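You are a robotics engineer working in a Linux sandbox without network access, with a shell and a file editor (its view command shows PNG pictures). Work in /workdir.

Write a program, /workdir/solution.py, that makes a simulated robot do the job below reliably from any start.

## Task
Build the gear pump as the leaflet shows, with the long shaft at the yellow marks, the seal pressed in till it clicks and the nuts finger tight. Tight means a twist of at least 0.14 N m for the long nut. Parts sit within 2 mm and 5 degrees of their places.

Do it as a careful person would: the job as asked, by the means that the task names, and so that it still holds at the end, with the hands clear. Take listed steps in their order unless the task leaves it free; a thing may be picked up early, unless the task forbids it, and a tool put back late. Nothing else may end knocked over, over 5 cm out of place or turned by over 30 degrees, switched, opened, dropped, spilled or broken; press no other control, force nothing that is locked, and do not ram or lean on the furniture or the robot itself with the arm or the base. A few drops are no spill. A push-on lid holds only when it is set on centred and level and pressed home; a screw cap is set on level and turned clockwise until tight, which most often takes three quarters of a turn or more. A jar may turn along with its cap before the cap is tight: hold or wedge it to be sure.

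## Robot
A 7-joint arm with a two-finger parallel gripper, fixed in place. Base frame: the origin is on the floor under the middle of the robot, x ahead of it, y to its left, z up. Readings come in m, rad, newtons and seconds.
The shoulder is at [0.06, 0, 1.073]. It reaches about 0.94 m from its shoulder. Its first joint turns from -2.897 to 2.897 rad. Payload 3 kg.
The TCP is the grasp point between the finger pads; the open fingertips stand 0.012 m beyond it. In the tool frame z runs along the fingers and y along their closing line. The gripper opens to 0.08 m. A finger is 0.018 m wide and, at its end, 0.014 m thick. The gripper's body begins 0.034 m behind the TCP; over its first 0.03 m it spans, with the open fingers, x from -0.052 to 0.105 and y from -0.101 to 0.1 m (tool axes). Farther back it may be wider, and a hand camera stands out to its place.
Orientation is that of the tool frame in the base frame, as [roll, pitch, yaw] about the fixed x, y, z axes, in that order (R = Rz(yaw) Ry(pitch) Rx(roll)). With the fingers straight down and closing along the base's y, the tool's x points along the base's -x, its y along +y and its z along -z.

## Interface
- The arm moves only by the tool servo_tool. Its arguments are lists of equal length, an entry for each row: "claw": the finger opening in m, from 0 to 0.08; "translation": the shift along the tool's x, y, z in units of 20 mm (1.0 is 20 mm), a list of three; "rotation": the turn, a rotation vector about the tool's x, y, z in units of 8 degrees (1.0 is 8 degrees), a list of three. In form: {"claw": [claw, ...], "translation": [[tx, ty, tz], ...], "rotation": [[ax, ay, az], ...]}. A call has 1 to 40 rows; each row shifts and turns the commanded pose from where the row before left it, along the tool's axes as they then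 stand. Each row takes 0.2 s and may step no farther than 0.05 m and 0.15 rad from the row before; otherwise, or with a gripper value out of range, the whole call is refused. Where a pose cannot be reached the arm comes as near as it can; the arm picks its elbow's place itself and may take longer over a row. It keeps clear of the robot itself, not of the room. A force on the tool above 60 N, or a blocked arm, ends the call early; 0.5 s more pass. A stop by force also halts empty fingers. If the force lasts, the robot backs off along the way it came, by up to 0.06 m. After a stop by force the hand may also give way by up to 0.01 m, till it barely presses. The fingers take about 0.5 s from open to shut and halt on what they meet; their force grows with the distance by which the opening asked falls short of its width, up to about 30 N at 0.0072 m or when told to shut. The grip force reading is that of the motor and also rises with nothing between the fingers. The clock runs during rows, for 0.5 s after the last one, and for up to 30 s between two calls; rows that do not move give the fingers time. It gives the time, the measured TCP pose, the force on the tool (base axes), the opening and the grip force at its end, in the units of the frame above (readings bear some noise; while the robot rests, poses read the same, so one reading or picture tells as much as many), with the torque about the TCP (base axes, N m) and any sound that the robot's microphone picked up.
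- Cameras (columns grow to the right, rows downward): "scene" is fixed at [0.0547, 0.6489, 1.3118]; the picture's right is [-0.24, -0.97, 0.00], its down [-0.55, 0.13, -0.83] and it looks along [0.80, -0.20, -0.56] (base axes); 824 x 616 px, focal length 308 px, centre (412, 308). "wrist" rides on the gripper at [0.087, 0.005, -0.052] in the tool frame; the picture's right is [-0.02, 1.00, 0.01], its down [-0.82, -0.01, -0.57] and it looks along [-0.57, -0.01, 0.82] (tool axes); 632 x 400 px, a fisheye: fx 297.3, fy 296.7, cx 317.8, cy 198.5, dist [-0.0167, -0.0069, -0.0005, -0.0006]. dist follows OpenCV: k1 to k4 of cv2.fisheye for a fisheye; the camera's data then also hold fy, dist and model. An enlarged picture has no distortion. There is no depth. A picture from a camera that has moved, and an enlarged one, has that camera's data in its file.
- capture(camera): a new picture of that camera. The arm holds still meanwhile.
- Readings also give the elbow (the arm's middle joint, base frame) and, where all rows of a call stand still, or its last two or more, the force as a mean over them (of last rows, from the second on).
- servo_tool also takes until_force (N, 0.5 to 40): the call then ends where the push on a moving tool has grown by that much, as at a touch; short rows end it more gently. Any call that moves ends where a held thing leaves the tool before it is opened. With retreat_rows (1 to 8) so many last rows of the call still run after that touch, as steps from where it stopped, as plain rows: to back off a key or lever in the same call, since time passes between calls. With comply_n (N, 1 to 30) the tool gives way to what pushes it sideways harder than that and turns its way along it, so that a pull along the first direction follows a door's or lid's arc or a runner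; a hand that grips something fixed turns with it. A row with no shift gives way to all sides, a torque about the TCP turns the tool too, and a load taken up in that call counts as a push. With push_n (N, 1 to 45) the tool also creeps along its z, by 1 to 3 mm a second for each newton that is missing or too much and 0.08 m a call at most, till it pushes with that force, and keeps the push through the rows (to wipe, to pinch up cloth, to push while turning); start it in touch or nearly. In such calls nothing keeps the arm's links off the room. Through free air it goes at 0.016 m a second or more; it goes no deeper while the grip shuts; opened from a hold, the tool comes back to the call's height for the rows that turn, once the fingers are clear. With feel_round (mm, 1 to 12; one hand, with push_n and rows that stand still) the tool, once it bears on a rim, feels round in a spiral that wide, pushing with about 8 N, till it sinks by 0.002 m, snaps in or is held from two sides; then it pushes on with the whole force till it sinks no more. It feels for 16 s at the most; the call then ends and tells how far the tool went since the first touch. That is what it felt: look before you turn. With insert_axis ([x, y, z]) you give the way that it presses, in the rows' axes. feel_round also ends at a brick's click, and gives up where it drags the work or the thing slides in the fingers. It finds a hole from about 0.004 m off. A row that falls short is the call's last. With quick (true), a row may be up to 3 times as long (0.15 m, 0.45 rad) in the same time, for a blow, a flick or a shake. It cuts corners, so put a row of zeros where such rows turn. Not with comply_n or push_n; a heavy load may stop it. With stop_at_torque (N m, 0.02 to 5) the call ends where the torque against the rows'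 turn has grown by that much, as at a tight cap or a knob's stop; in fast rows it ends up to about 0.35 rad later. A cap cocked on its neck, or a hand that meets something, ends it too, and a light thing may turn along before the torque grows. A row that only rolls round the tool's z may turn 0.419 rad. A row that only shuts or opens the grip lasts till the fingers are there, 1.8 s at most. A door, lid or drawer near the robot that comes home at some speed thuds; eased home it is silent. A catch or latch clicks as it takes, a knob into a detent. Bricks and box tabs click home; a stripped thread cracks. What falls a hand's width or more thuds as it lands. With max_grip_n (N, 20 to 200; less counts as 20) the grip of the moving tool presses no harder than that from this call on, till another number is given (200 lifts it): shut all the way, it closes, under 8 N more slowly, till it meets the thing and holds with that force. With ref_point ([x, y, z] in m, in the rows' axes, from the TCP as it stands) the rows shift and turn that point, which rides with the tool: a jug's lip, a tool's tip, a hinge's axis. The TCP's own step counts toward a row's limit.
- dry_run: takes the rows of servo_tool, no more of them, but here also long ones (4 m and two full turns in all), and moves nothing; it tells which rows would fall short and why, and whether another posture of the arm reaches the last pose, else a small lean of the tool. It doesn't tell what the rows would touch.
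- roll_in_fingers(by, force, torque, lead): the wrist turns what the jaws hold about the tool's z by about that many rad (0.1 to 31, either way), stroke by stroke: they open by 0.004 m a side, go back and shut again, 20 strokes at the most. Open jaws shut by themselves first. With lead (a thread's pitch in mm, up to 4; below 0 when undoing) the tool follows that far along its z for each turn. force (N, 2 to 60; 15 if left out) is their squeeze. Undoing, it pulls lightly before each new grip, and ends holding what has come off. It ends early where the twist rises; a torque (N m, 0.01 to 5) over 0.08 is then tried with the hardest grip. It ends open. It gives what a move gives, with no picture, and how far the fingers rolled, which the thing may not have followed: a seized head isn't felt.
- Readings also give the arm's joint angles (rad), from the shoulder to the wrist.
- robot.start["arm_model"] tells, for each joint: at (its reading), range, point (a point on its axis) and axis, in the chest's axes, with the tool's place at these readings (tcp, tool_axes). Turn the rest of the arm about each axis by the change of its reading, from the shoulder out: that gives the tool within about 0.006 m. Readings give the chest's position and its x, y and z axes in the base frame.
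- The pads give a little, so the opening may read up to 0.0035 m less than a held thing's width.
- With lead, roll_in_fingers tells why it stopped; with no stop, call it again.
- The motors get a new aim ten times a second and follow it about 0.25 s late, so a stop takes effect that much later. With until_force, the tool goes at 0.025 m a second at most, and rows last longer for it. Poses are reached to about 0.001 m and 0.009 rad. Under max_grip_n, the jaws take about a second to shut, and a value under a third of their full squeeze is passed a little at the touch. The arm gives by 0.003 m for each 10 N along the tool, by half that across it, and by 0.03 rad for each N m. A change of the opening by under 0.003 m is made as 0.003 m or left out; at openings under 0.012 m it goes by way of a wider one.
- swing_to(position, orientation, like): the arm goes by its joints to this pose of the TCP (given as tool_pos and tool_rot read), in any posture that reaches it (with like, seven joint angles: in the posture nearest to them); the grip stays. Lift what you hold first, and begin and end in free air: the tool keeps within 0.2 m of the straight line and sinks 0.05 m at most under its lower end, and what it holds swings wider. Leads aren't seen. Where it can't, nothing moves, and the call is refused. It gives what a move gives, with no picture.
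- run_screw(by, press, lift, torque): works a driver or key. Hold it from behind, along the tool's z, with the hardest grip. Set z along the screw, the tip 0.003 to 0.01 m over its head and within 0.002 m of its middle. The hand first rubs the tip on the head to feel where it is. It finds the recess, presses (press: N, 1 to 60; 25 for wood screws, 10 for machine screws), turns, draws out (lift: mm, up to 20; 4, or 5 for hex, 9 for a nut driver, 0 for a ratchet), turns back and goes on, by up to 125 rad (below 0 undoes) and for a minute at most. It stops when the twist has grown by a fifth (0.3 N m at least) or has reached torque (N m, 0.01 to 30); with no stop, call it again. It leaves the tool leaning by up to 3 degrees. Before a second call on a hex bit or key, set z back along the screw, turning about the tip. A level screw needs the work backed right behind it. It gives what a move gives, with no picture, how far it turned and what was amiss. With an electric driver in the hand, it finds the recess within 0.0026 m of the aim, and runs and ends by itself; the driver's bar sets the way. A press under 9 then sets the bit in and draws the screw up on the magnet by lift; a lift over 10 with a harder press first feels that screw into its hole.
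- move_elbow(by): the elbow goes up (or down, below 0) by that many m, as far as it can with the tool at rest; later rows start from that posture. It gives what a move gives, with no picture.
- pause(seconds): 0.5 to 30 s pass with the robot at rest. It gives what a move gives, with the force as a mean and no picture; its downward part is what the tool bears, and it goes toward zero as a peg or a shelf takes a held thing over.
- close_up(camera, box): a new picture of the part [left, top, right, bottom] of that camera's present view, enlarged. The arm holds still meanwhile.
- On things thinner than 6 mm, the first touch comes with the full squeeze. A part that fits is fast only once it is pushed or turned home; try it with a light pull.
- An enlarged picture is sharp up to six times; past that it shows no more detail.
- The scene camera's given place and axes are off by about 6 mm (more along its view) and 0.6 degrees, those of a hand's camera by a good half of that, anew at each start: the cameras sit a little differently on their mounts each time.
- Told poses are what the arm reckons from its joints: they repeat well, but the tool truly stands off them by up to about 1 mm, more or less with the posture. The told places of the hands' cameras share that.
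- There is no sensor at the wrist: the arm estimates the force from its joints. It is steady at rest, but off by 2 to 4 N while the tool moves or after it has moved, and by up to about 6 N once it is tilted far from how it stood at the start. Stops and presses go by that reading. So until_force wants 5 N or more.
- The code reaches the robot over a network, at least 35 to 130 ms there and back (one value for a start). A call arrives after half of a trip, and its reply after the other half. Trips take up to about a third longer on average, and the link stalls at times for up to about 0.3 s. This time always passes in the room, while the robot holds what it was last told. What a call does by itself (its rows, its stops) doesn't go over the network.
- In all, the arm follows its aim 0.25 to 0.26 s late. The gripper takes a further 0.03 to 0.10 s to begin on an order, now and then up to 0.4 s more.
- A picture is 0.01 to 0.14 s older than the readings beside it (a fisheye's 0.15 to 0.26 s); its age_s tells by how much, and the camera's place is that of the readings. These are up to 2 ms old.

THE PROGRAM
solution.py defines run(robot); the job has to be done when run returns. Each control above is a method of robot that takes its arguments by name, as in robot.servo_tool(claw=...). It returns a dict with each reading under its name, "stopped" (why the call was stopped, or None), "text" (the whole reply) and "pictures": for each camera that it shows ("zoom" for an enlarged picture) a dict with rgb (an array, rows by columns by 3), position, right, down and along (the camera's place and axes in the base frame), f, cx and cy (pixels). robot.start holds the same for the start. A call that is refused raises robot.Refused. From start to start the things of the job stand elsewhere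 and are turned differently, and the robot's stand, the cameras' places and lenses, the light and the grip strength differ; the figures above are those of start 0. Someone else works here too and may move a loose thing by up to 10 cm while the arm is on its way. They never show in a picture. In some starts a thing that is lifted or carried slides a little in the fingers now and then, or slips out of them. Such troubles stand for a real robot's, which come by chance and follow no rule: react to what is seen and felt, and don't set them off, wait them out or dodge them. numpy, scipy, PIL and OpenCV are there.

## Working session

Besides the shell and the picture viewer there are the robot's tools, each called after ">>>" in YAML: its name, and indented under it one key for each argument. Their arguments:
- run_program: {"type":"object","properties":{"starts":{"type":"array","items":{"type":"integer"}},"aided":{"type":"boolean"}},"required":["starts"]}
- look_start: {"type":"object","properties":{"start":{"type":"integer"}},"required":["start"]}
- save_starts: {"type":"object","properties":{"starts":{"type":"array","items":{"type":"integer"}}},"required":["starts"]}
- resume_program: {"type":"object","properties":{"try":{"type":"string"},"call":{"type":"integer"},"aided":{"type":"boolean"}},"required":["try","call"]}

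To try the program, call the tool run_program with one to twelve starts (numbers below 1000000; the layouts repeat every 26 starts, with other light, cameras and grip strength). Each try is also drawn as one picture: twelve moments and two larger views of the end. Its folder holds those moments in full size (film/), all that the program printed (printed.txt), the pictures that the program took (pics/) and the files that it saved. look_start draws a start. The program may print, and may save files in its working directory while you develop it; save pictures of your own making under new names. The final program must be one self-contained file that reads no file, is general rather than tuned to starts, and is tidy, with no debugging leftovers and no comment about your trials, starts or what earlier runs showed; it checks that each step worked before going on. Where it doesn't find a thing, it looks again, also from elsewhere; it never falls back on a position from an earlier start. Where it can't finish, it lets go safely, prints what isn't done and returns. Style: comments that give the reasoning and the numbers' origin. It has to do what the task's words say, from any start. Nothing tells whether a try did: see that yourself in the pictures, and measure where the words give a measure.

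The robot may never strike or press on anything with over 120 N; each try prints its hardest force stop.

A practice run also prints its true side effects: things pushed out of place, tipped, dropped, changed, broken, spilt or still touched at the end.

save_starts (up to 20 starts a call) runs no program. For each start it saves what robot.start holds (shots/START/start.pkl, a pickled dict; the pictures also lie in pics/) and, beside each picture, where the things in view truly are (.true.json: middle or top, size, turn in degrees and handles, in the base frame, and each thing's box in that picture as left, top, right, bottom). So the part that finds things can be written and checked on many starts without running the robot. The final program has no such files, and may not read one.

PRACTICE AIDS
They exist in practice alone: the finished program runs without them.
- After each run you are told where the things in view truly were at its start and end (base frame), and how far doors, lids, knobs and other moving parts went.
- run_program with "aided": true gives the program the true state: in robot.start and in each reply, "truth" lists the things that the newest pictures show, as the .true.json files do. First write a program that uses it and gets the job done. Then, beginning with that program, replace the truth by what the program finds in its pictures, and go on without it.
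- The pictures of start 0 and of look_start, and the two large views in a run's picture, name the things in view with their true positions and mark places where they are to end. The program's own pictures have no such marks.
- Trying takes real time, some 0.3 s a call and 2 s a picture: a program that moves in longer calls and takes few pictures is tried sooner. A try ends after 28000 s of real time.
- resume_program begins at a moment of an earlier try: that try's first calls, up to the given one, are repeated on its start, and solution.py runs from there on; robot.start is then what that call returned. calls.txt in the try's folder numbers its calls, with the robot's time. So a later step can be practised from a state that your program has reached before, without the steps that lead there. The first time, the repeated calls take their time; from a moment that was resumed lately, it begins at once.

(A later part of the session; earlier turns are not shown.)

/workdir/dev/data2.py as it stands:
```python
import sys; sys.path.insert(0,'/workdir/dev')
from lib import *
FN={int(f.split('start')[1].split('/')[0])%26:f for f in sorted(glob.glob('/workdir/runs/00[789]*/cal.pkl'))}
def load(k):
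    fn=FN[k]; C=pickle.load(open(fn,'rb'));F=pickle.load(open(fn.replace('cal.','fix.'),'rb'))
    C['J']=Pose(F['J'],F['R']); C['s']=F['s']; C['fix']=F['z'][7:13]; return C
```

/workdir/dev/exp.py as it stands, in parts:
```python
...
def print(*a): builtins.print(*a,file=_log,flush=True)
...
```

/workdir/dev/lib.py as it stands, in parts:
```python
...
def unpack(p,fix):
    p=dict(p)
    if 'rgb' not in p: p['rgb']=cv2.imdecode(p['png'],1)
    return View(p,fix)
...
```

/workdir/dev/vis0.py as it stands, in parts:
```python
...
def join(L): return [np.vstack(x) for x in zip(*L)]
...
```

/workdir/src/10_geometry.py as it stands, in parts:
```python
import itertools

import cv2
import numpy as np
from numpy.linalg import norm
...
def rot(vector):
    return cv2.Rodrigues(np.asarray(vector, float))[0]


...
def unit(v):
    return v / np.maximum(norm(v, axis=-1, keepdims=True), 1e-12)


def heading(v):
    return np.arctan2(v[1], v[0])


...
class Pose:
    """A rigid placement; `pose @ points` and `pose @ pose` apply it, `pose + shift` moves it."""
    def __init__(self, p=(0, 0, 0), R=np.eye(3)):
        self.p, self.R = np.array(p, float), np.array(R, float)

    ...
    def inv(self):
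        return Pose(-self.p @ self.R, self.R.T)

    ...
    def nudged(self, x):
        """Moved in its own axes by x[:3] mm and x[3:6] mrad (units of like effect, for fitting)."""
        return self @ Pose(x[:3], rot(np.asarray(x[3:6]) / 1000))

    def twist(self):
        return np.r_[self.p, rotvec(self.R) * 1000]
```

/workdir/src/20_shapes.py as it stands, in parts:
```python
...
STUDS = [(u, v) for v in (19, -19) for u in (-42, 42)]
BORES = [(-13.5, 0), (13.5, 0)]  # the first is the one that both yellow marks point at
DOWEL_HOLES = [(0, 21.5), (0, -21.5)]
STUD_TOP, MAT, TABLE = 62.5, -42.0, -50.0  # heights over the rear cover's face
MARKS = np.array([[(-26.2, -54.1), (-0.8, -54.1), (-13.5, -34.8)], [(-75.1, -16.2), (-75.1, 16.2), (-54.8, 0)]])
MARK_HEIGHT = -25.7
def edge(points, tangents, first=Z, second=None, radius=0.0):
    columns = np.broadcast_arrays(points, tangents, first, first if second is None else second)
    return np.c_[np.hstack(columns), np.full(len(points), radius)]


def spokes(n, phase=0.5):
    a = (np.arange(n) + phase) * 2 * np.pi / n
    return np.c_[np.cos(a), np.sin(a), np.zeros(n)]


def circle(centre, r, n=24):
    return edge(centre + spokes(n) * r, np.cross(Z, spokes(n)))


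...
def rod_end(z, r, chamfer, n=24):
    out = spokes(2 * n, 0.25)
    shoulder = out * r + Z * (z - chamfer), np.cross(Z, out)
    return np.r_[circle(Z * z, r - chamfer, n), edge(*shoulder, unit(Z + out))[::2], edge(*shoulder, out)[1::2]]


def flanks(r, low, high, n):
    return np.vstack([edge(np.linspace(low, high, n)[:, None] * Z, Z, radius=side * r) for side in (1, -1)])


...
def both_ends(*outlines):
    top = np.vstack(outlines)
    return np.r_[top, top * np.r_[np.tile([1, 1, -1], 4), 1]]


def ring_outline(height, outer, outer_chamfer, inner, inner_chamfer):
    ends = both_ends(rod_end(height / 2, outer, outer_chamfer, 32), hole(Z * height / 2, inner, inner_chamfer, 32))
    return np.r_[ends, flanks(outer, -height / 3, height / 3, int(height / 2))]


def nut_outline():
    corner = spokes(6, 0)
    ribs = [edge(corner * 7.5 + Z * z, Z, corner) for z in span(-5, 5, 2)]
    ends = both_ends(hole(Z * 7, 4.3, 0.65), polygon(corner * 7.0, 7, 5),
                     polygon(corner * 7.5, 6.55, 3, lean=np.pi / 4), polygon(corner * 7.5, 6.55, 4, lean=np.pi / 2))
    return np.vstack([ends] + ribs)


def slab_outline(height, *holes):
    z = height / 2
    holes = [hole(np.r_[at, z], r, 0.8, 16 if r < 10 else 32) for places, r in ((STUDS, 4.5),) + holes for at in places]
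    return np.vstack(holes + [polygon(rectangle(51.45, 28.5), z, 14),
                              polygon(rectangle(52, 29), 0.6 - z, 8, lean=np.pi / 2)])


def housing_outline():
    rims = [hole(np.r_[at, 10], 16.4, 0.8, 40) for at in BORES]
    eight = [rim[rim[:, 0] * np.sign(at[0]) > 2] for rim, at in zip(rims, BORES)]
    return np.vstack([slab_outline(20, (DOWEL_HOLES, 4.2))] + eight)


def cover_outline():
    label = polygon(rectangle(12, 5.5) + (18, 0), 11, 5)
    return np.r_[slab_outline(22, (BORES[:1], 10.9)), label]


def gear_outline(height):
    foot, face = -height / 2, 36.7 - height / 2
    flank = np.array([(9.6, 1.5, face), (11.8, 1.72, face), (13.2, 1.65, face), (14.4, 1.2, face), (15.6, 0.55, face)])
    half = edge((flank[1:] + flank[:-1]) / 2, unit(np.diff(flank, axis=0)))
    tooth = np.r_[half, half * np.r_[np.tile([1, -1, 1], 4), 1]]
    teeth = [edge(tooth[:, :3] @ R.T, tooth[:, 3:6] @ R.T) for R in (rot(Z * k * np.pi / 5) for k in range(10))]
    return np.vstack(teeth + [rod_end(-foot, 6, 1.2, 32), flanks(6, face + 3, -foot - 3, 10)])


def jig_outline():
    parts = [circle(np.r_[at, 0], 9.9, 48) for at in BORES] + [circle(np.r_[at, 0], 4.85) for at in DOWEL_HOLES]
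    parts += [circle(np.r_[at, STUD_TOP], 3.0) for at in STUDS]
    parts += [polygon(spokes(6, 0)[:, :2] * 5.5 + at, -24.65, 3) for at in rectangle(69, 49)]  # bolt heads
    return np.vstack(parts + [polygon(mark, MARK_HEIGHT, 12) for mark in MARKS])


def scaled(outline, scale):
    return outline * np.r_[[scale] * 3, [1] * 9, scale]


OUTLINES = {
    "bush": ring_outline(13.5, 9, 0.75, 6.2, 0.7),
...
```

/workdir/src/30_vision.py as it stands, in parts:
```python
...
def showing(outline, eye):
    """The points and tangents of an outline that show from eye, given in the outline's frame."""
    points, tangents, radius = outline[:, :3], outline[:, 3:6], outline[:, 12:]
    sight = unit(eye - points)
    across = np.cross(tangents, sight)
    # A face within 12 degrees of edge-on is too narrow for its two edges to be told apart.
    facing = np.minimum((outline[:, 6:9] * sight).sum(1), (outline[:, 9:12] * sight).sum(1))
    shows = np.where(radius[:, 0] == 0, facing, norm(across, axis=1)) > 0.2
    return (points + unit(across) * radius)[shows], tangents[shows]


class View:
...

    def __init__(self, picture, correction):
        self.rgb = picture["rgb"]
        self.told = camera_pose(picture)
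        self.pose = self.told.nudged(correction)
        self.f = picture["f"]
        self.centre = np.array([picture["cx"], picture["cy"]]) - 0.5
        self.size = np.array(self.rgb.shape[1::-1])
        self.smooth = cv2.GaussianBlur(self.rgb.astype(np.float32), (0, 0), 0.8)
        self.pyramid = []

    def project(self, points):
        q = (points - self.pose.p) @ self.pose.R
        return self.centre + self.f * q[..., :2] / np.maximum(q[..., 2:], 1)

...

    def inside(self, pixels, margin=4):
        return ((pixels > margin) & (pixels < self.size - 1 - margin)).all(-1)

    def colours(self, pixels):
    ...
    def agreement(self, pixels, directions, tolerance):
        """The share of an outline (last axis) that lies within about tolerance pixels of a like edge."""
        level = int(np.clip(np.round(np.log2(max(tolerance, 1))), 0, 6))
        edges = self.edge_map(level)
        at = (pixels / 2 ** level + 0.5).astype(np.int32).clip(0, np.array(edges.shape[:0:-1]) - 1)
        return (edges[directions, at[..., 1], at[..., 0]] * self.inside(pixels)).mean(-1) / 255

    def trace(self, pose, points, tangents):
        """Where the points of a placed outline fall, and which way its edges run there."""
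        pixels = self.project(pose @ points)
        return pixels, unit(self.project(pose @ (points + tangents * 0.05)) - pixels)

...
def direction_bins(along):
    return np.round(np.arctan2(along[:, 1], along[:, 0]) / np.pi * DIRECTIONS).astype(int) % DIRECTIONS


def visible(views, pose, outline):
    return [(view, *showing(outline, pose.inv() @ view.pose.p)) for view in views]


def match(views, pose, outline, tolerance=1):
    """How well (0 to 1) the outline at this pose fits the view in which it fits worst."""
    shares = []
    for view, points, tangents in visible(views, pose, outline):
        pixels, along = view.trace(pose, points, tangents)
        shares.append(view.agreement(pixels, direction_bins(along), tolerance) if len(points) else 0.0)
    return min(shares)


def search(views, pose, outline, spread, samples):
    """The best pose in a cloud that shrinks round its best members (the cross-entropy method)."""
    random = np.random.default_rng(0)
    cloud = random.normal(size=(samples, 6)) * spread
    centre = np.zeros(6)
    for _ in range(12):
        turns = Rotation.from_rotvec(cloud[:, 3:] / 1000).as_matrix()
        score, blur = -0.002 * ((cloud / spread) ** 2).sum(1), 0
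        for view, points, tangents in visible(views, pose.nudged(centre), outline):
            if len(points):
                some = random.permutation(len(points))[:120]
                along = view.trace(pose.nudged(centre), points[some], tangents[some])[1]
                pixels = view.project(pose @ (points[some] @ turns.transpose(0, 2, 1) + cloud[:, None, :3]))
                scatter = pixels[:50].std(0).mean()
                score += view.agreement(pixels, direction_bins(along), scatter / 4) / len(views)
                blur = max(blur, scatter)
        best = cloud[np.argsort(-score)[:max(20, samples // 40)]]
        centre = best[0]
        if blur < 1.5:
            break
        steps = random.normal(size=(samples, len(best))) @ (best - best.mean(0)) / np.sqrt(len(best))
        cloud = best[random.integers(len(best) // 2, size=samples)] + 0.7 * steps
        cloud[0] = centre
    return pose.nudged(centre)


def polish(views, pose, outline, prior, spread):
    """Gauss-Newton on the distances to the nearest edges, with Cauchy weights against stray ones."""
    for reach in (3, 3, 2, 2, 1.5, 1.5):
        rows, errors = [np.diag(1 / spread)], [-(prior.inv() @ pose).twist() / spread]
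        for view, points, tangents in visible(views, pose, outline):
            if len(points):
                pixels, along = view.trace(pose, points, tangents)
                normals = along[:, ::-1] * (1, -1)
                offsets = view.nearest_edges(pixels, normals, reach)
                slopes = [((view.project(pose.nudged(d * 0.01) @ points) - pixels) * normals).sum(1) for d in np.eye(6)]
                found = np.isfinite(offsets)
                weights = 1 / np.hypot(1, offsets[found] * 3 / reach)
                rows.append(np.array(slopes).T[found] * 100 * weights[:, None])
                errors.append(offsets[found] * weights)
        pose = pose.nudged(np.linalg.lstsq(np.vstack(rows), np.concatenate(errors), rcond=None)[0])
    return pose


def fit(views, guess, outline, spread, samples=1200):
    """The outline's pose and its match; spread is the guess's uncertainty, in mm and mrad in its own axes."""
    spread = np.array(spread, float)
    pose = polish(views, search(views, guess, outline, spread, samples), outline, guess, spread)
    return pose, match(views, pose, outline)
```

View /workdir/tmp/a.png

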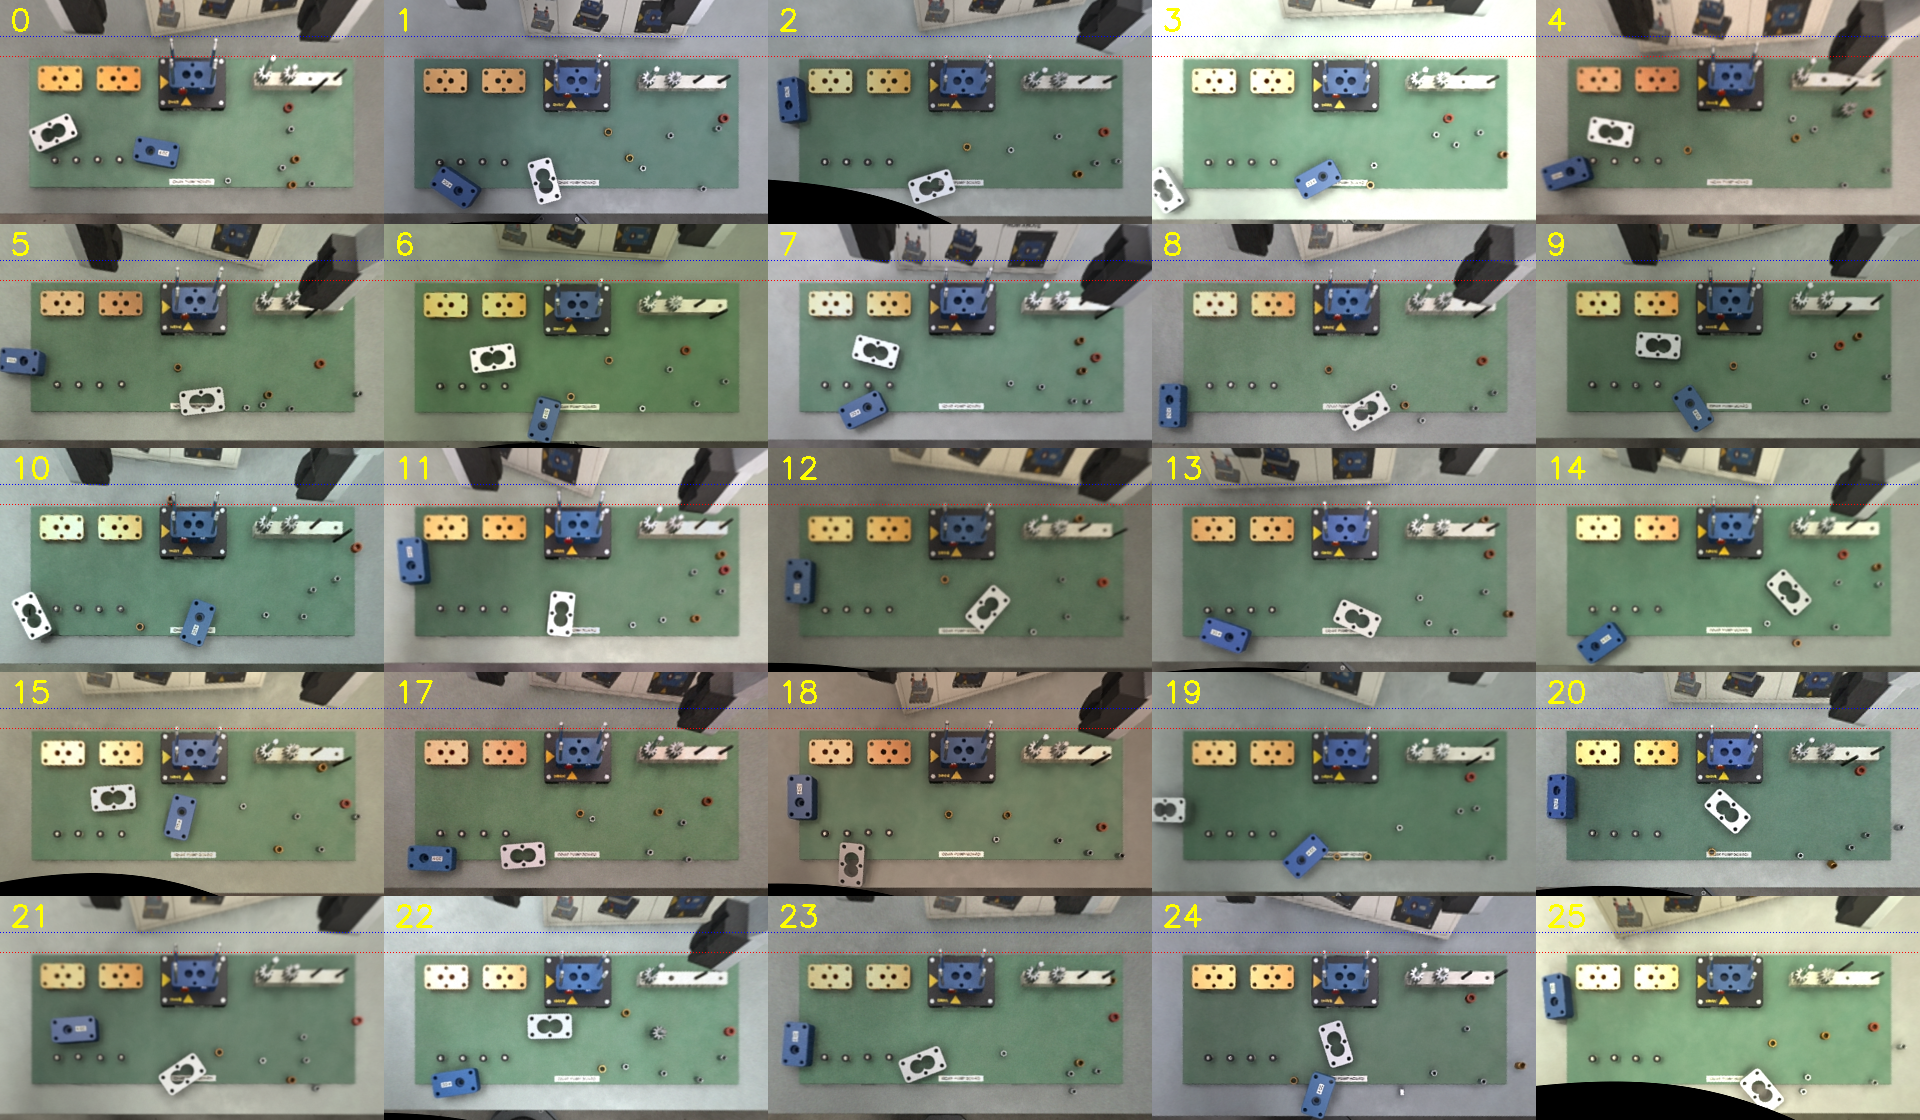

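```bash
cd /workdir && mkdir -p old && cp -r src old/src_ctx2
python3 - <<'E'
import re
g=open('src/10_geometry.py').read()
g=g.replace("import itertools\n\n","import itertools\nfrom dataclasses import dataclass, replace\n\n")
g=g.rstrip('\n')+'''


@dataclass
class Box:
    pose: Pose
    half: np.ndarray

    def hides(self, eye, points):
        start = self.pose.inv() @ eye
        rays = self.pose.inv() @ points - start
        crossings = (np.array([-self.half, self.half]) - start)[:, None] / np.where(rays == 0, 1e-9, rays)
        return crossings.min(0).max(1).clip(0) < crossings.max(0).min(1).clip(None, 1)


def box(frame, low, high):
    low, high = np.array(low, float), np.array(high, float)
    return Box(frame @ Pose((low + high) / 2), abs(high - low) / 2)
'''
open('src/10_geometry.py','w').write(g)

s=open('src/20_shapes.py').read()
s=s.replace('''def flanks(r, low, high, n):
    return np.vstack([edge(np.linspace(low, high, n)[:, None] * Z, Z, radius=side * r) for side in (1, -1)])''',
'''def flanks(r, low, high, n, free_end=0):
    """A cylinder's silhouette; for a shaft, free_end tells on which side of its gear it stands out."""
    return np.vstack([edge(np.linspace(low, high, n)[:, None] * Z, Z, Z * free_end, radius=side * r) for side in (1, -1)])''')
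s=s.replace('''    return np.vstack(teeth + [rod_end(-foot, 6, 1.2, 32), flanks(6, face + 3, -foot - 3, 10)])''',
'''    tips = [edge(spokes(10, 0) * 15.8 + Z * (face - depth), Z, unit(spokes(10, 0) - 0.5 * Z)) for depth in (3, 8, 12, 17)]
    shafts = [both_ends(rod_end(-foot, 6, 1.2, 32)), flanks(6, face + 3, -foot - 3, 10, 1), flanks(6, foot + 2, foot + 10, 4, -1)]
    return np.vstack(teeth + tips + shafts)''')
s=s.replace('''def jig_outline():
    parts = [circle(np.r_[at, 0], 9.9, 48) for at in BORES] + [circle(np.r_[at, 0], 4.85) for at in DOWEL_HOLES]
    parts += [circle(np.r_[at, STUD_TOP], 3.0) for at in STUDS]
''','''def jig_outline():
    parts = [circle(np.r_[at, 0], 9.9, 48) for at in BORES] + [circle(np.r_[at, 0], 4.85) for at in DOWEL_HOLES]
    parts += [circle(np.r_[at, STUD_TOP], 3.0) for at in STUDS]
''')
s=s[:s.index('OUTLINES = {')]+'''@dataclass(eq=False)
class Kind:
    name: str
    size: np.ndarray
    grip: float  # its width between the fingers
    bite: float  # how much of its height, from the top, the fingers cover
    lean: float  # how far the hand may be pitched against its axis while fitting it
    period: float  # the turn about its axis after which it is the same again; 0 if it is round
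    two_way: bool  # whether either end may be up
    outline: np.ndarray

    @property
    def height(self):
        return self.size[2]

    @property
    def slab(self):
        return self.size[0] > 1.5 * self.size[1]

    def at_scale(self, scale):
        return replace(self, size=np.array(self.size) * scale, grip=self.grip * scale, bite=self.bite * scale,
                       outline=scaled(self.outline, scale))


KINDS = [
    Kind("bush", (18, 18, 13.5), 18, 6.5, 0.35, 0, True, ring_outline(13.5, 9, 0.75, 6.2, 0.7)),
    Kind("dowel", (8, 8, 48), 8, 15, 0.5, 0, True, np.r_[both_ends(rod_end(24, 4, 1)), flanks(4, -21, 21, 16)]),
    Kind("side plate", (104, 58, 4), 58, 6, 0, np.pi, True, slab_outline(4, (DOWEL_HOLES, 4.2), (BORES, 6.3))),
    Kind("housing", (104, 58, 20), 58, 16, 0, np.pi, True, housing_outline()),
    Kind("drive gear", (32, 32, 76), 12, 15, 0.35, np.pi / 5, False, gear_outline(76)),
    Kind("idler gear", (32, 32, 53.6), 12, 12, 0.35, np.pi / 5, False, gear_outline(53.6)),
    Kind("cover", (104, 58, 22), 58, 17, 0, 2 * np.pi, False, cover_outline()),
    Kind("seal", (21.5, 21.5, 10), 21.5, 6, 0.35, 0, True, ring_outline(10, 10.75, 1.0, 6.3, 0.65)),
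    Kind("washer", (18, 18, 4), 18, 5, 0.2, 0, True, ring_outline(4, 9, 0.35, 4.4, 0.55)),
    Kind("nut", (15, 15, 14), 13, 12, 0, np.pi / 3, True, nut_outline()),
]

# The leaflet's steps: the part, its place on the jig, and the height of its middle when it is home and
# when it first meets what guides it there. The nuts go on crosswise.
STEPS = [(name, place, home, entry) for name, places, home, entry in (
    ("bush", BORES, -7.5, 7),
    ("dowel", DOWEL_HOLES, 10, 24),
    ("side plate", [(0, 0)], 2, 64.5),
    ("housing", [(0, 0)], 14, 72.5),
    ("drive gear", BORES[:1], 25.3, 45.5),
    ("idler gear", BORES[1:], 13.8, 34),
    ("side plate", [(0, 0)], 25.8, 65.5),
    ("cover", [(0, 0)], 38.8, 74.5),
    ("seal", BORES[:1], 47, 68.5),
    ("washer", STUDS, 51.5, 64.5),
    ("nut", [STUDS[i] for i in (0, 3, 1, 2)], 60.6, 69.5),
) for place in places]
'''
open('src/20_shapes.py','w').write(s)

v=open('src/30_vision.py').read()
v=v.replace('''    shows = np.where(radius[:, 0] == 0, facing, norm(across, axis=1)) > 0.2
''','''    shows = np.where(radius[:, 0] == 0, facing > 0.2, (norm(across, axis=1) > 0.2) & (facing > -0.5))
''')
v=v.replace('''    def __init__(self, picture, correction):
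        self.rgb = picture["rgb"]
''','''    def __init__(self, picture, correction, blockers=()):
        self.rgb = picture["rgb"]
        self.blockers = list(blockers)  # boxes that hide what lies in or behind them
''')
v=v.replace('''    def inside(self, pixels, margin=4):
        return ((pixels > margin) & (pixels < self.size - 1 - margin)).all(-1)
''','''    def on_level(self, pixels, z):
        rays = self.rays(pixels)
        return self.pose.p + rays * (z - self.pose.p[2]) / np.minimum(rays[:, 2:], -0.05)

    def inside(self, pixels, margin=4):
        return ((pixels > margin) & (pixels < self.size - 1 - margin)).all(-1)

    def sees(self, points):
        seen = self.inside(self.project(points))
        for blocker in self.blockers:
            seen &= ~blocker.hides(self.pose.p, points)
        return seen
''')
a=v.index('def visible('); b=v.index('def search(')
v=v[:a]+'''def visible(views, pose, outline):
    """For each view that shows some of the outline: the view, those points, their tangents and their share."""
    for view in views:
        points, tangents = showing(outline, pose.inv() @ view.pose.p)
        seen = view.sees(pose @ points)
        if seen.sum() > 5:
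            yield view, points[seen], tangents[seen], seen.mean()


def match(views, pose, outline):
    """How well (0 to 1) the outline fits at this pose; a view with less than a third of it counts for less."""
    total = 0.0
    for view, points, tangents, share in visible(views, pose, outline):
        pixels, along = view.trace(pose, points, tangents)
        tolerance = 0.15 * view.f / norm(pose.p - view.pose.p)  # the outlines are true to about 0.15 mm
        total += view.agreement(pixels, direction_bins(along), tolerance) * min(1, 3 * share)
    return total / len(views)


'''+v[b:]
v=v.replace('''        for view, points, tangents in visible(views, pose.nudged(centre), outline):
            if len(points):
                some = random.permutation(len(points))[:120]
                along = view.trace(pose.nudged(centre), points[some], tangents[some])[1]
                pixels = view.project(pose @ (points[some] @ turns.transpose(0, 2, 1) + cloud[:, None, :3]))
                scatter = pixels[:50].std(0).mean()
                score += view.agreement(pixels, direction_bins(along), scatter / 4) / len(views)
                blur = max(blur, scatter)
''','''        for view, points, tangents, _ in visible(views, pose.nudged(centre), outline):
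            some = random.permutation(len(points))[:120]
            along = view.trace(pose.nudged(centre), points[some], tangents[some])[1]
            pixels = view.project(pose @ (points[some] @ turns.transpose(0, 2, 1) + cloud[:, None, :3]))
            scatter = pixels[:50].std(0).mean()
            score += view.agreement(pixels, direction_bins(along), scatter / 4) / len(views)
            blur = max(blur, scatter)
''')
a=v.index('        for view, points, tangents in visible(views, pose, outline):\n            if len(points):'); b=v.index('        pose = pose.nudged(np.linalg.lstsq')
body=v[a:b].split('\n')[2:]
v=v[:a]+'        for view, points, tangents, _ in visible(views, pose, outline):\n'+'\n'.join(l[4:] for l in body)+v[b:]
v+='''

def yellow_patches(rgb, least_area):
    """Contours of the bright yellow patches that lie on a dark ground, as the jig's marks do."""
    r, g, b = cv2.split(cv2.GaussianBlur(rgb.astype(np.float32), (0, 0), 0.8))
    light = r + g + b
    yellow = (np.minimum(r, 1.2 * g) - b) / (light + 60) > 0.2  # as a ratio, so that dim light does no harm
    patches = []
    for contour in cv2.findContours(yellow.astype(np.uint8), cv2.RETR_LIST, cv2.CHAIN_APPROX_NONE)[0]:
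        if least_area < cv2.contourArea(contour) < 100 * least_area:
            inner = cv2.drawContours(np.zeros(yellow.shape, np.uint8), [contour], 0, 1, -1)
            rim = cv2.dilate(inner, np.ones((9, 9))) > cv2.dilate(inner, np.ones((3, 3)))
            if np.median(g[rim]) < 0.6 * np.median(g[inner > 0]):
                patches.append(contour[:, 0].astype(np.float32))
    return patches


def jig_guesses(view, scale):
    """Level poses of the jig that explain a pair of yellow triangles; their spacing gives the distance."""
    marks, triangles = MARKS * scale, []
    for patch in yellow_patches(view.rgb, 150):
        area, corners = cv2.minEnclosingTriangle(patch[:, None])
        if cv2.contourArea(patch) > 0.8 * area:
            triangles.append(view.on_level(corners[:, 0], view.pose.p[2] - 1) - view.pose.p)
    between = marks[1].mean(0) - marks[0].mean(0)
    for first, second in itertools.permutations(triangles, 2):
        seen = second.mean(0) - first.mean(0)
        depth, R = norm(between) / norm(seen), rot(Z * (heading(seen) - heading(between)))
        jig = Pose(view.pose.p + first.mean(0) * depth - R @ np.r_[marks[0].mean(0), MARK_HEIGHT * scale], R)
        corners = jig.inv() @ (view.pose.p + np.r_[first, second] * depth)
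        if norm(corners[:, None, :2] - marks.reshape(-1, 2), axis=2).min(1).max() < 4:
            yield jig
'''
open('src/30_vision.py','w').write(v)
E
cat > tmp/t1.py <<'E'
from data2 import *
for k in sorted(FN):
    C=load(k); J=C['J']; d=[d for d in C['D'] if d['tag']=='wide'][0]['pic']
    im=cv2.imdecode(d['png'],1); P=yellow_patches(im,12)
    out=[]
    for i in (0,2):
      v=unpack([d for d in C['D'] if d['tag']=='jig'][i]['pic'],np.zeros(6))
      for G in jig_guesses(v,.96):
        Q,q=fit([v],G,scaled(jig_outline(),.96),(4,4,8,15,15,30),2000); out.append((i,(G.inv()@Q).twist().round(),round(q,2)))
    print(k,[int(cv2.contourArea(p)) for p in P],out)
E
dev/py tmp/t1.py | sed 's/array//g'
```

```text
0 [92, 82] [(0, ([0., 0., -0., 0., 5., 1]), (0.85)), (2, ([0., 0., -0., -0., 4., -1]), (0.79))]
1 [84, 78] [(0, ([0., -0., 1., -9., 4., -2]), (0.89)), (2, ([0., 0., -1., -9., 5., -0]), (0.82))]
2 [20, 90, 70] [(0, ([0., -1., 1., -1., -3., -2]), (0.86)), (2, ([0., -1., 1., -2., -3., -3]), (0.8))]
3 [49, 43] [(0, ([0., -1., 3., -7., 5., 2]), (0.88)), (2, ([0., -1., 1., -7., 4., -4]), (0.8))]
4 [136, 184] [(0, ([1., -2., 1., -23., 13., -18]), (0.29)), (0, ([0., -0., 0., -2., -3., -2]), (0.78)), (2, ([0., -1., 1., -2., -3., -2]), (0.72))]
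5 [78, 68] [(0, ([0., -0., 1., -3., 1., -3]), (0.86)), (2, ([0., -1., 1., -3., -0., -5]), (0.84))]
6 [78, 672, 84] [(0, ([0., -0., 1., -4., -2., -2]), (0.88)), (2, ([0., -0., 0., -5., -0., -4]), (0.8))]
7 [55, 52] [(0, ([0., 1., -1., 2., 8., 2]), (0.88)), (2, ([0., 1., -1., 2., 9., 3]), (0.8))]
8 [70, 58] [(0, ([0., -0., 0., -5., 3., -2]), (0.84)), (2, ([0., -1., 0., -5., 4., -3]), (0.74))]
9 [82, 82] [(0, ([0., 0., -0., -7., 1., -4]), (0.83)), (2, ([0., -0., 0., -7., -0., -6]), (0.8))]
10 [62, 63] [(0, ([0., -0., 1., -2., 0., -1]), (0.85)), (2, ([0., -1., 1., -3., 1., -3]), (0.77))]
11 [93, 13, 93] [(0, ([0., -0., -0., 0., 4., -1]), (0.87)), (2, ([0., 0., -0., 0., 3., 1]), (0.82))]
12 [19, 92, 75] [(0, ([-0., -0., 0., 1., -3., -2]), (0.85)), (2, ([0., -1., 1., 1., -5., -3]), (0.77))]
13 [120, 18, 110] [(0, ([0., -0., 1., -3., 2., 1]), (0.86)), (2, ([0., -1., 0., -3., 1., -2]), (0.78))]
14 [113, 105, 30] [(0, ([0., 0., -0., 3., 1., -0]), (0.87)), (2, ([0., 0., -0., 2., 2., 1]), (0.79))]
15 [99, 81] [(0, ([0., -2., 3., -1., -4., -1]), (0.87)), (2, ([0., -2., 2., -0., -2., -1]), (0.79))]
17 [103, 88, 13] [(0, ([0., 0., -0., -4., 4., -1]), (0.88)), (2, ([0., 0., -0., -5., 4., -2]), (0.84))]
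18 [89, 71] [(0, ([0., 1., -1., -0., 7., 2]), (0.86)), (2, ([-0., 1., -1., -1., 5., 3]), (0.79))]
19 [104, 93] [(0, ([0., 0., -0., 1., 2., -0]), (0.86)), (2, ([0., 0., -1., 0., 3., -2]), (0.79))]
20 [109, 100] [(0, ([-0., 1., -1., 5., 7., 3]), (0.86)), (2, ([-0., 1., -1., 4., 7., 6]), (0.73))]
21 [113, 99] [(0, ([0., -0., 0., 1., 3., 1]), (0.86)), (2, ([0., -0., -0., 1., 3., -1]), (0.77))]
22 [113, 93] [(0, ([-0., -0., 1., 1., -2., -1]), (0.87)), (2, ([0., -0., 1., 1., -3., -2]), (0.84))]
23 [87, 83] [(0, ([0., -0., 0., 3., -1., -2]), (0.85)), (2, ([-0., 0., -0., 3., -0., -3]), (0.8))]
24 [37, 29] [(0, ([0., -1., 1., -4., 8., -2]), (0.88)), (2, ([-0., -1., 1., -4., 7., 10]), (0.8))]
25 [117, 103] [(0, ([0., -0., 0., 1., 0., -1]), (0.86)), (2, ([0., 0., -0., 1., 1., -2]), (0.79))]
```

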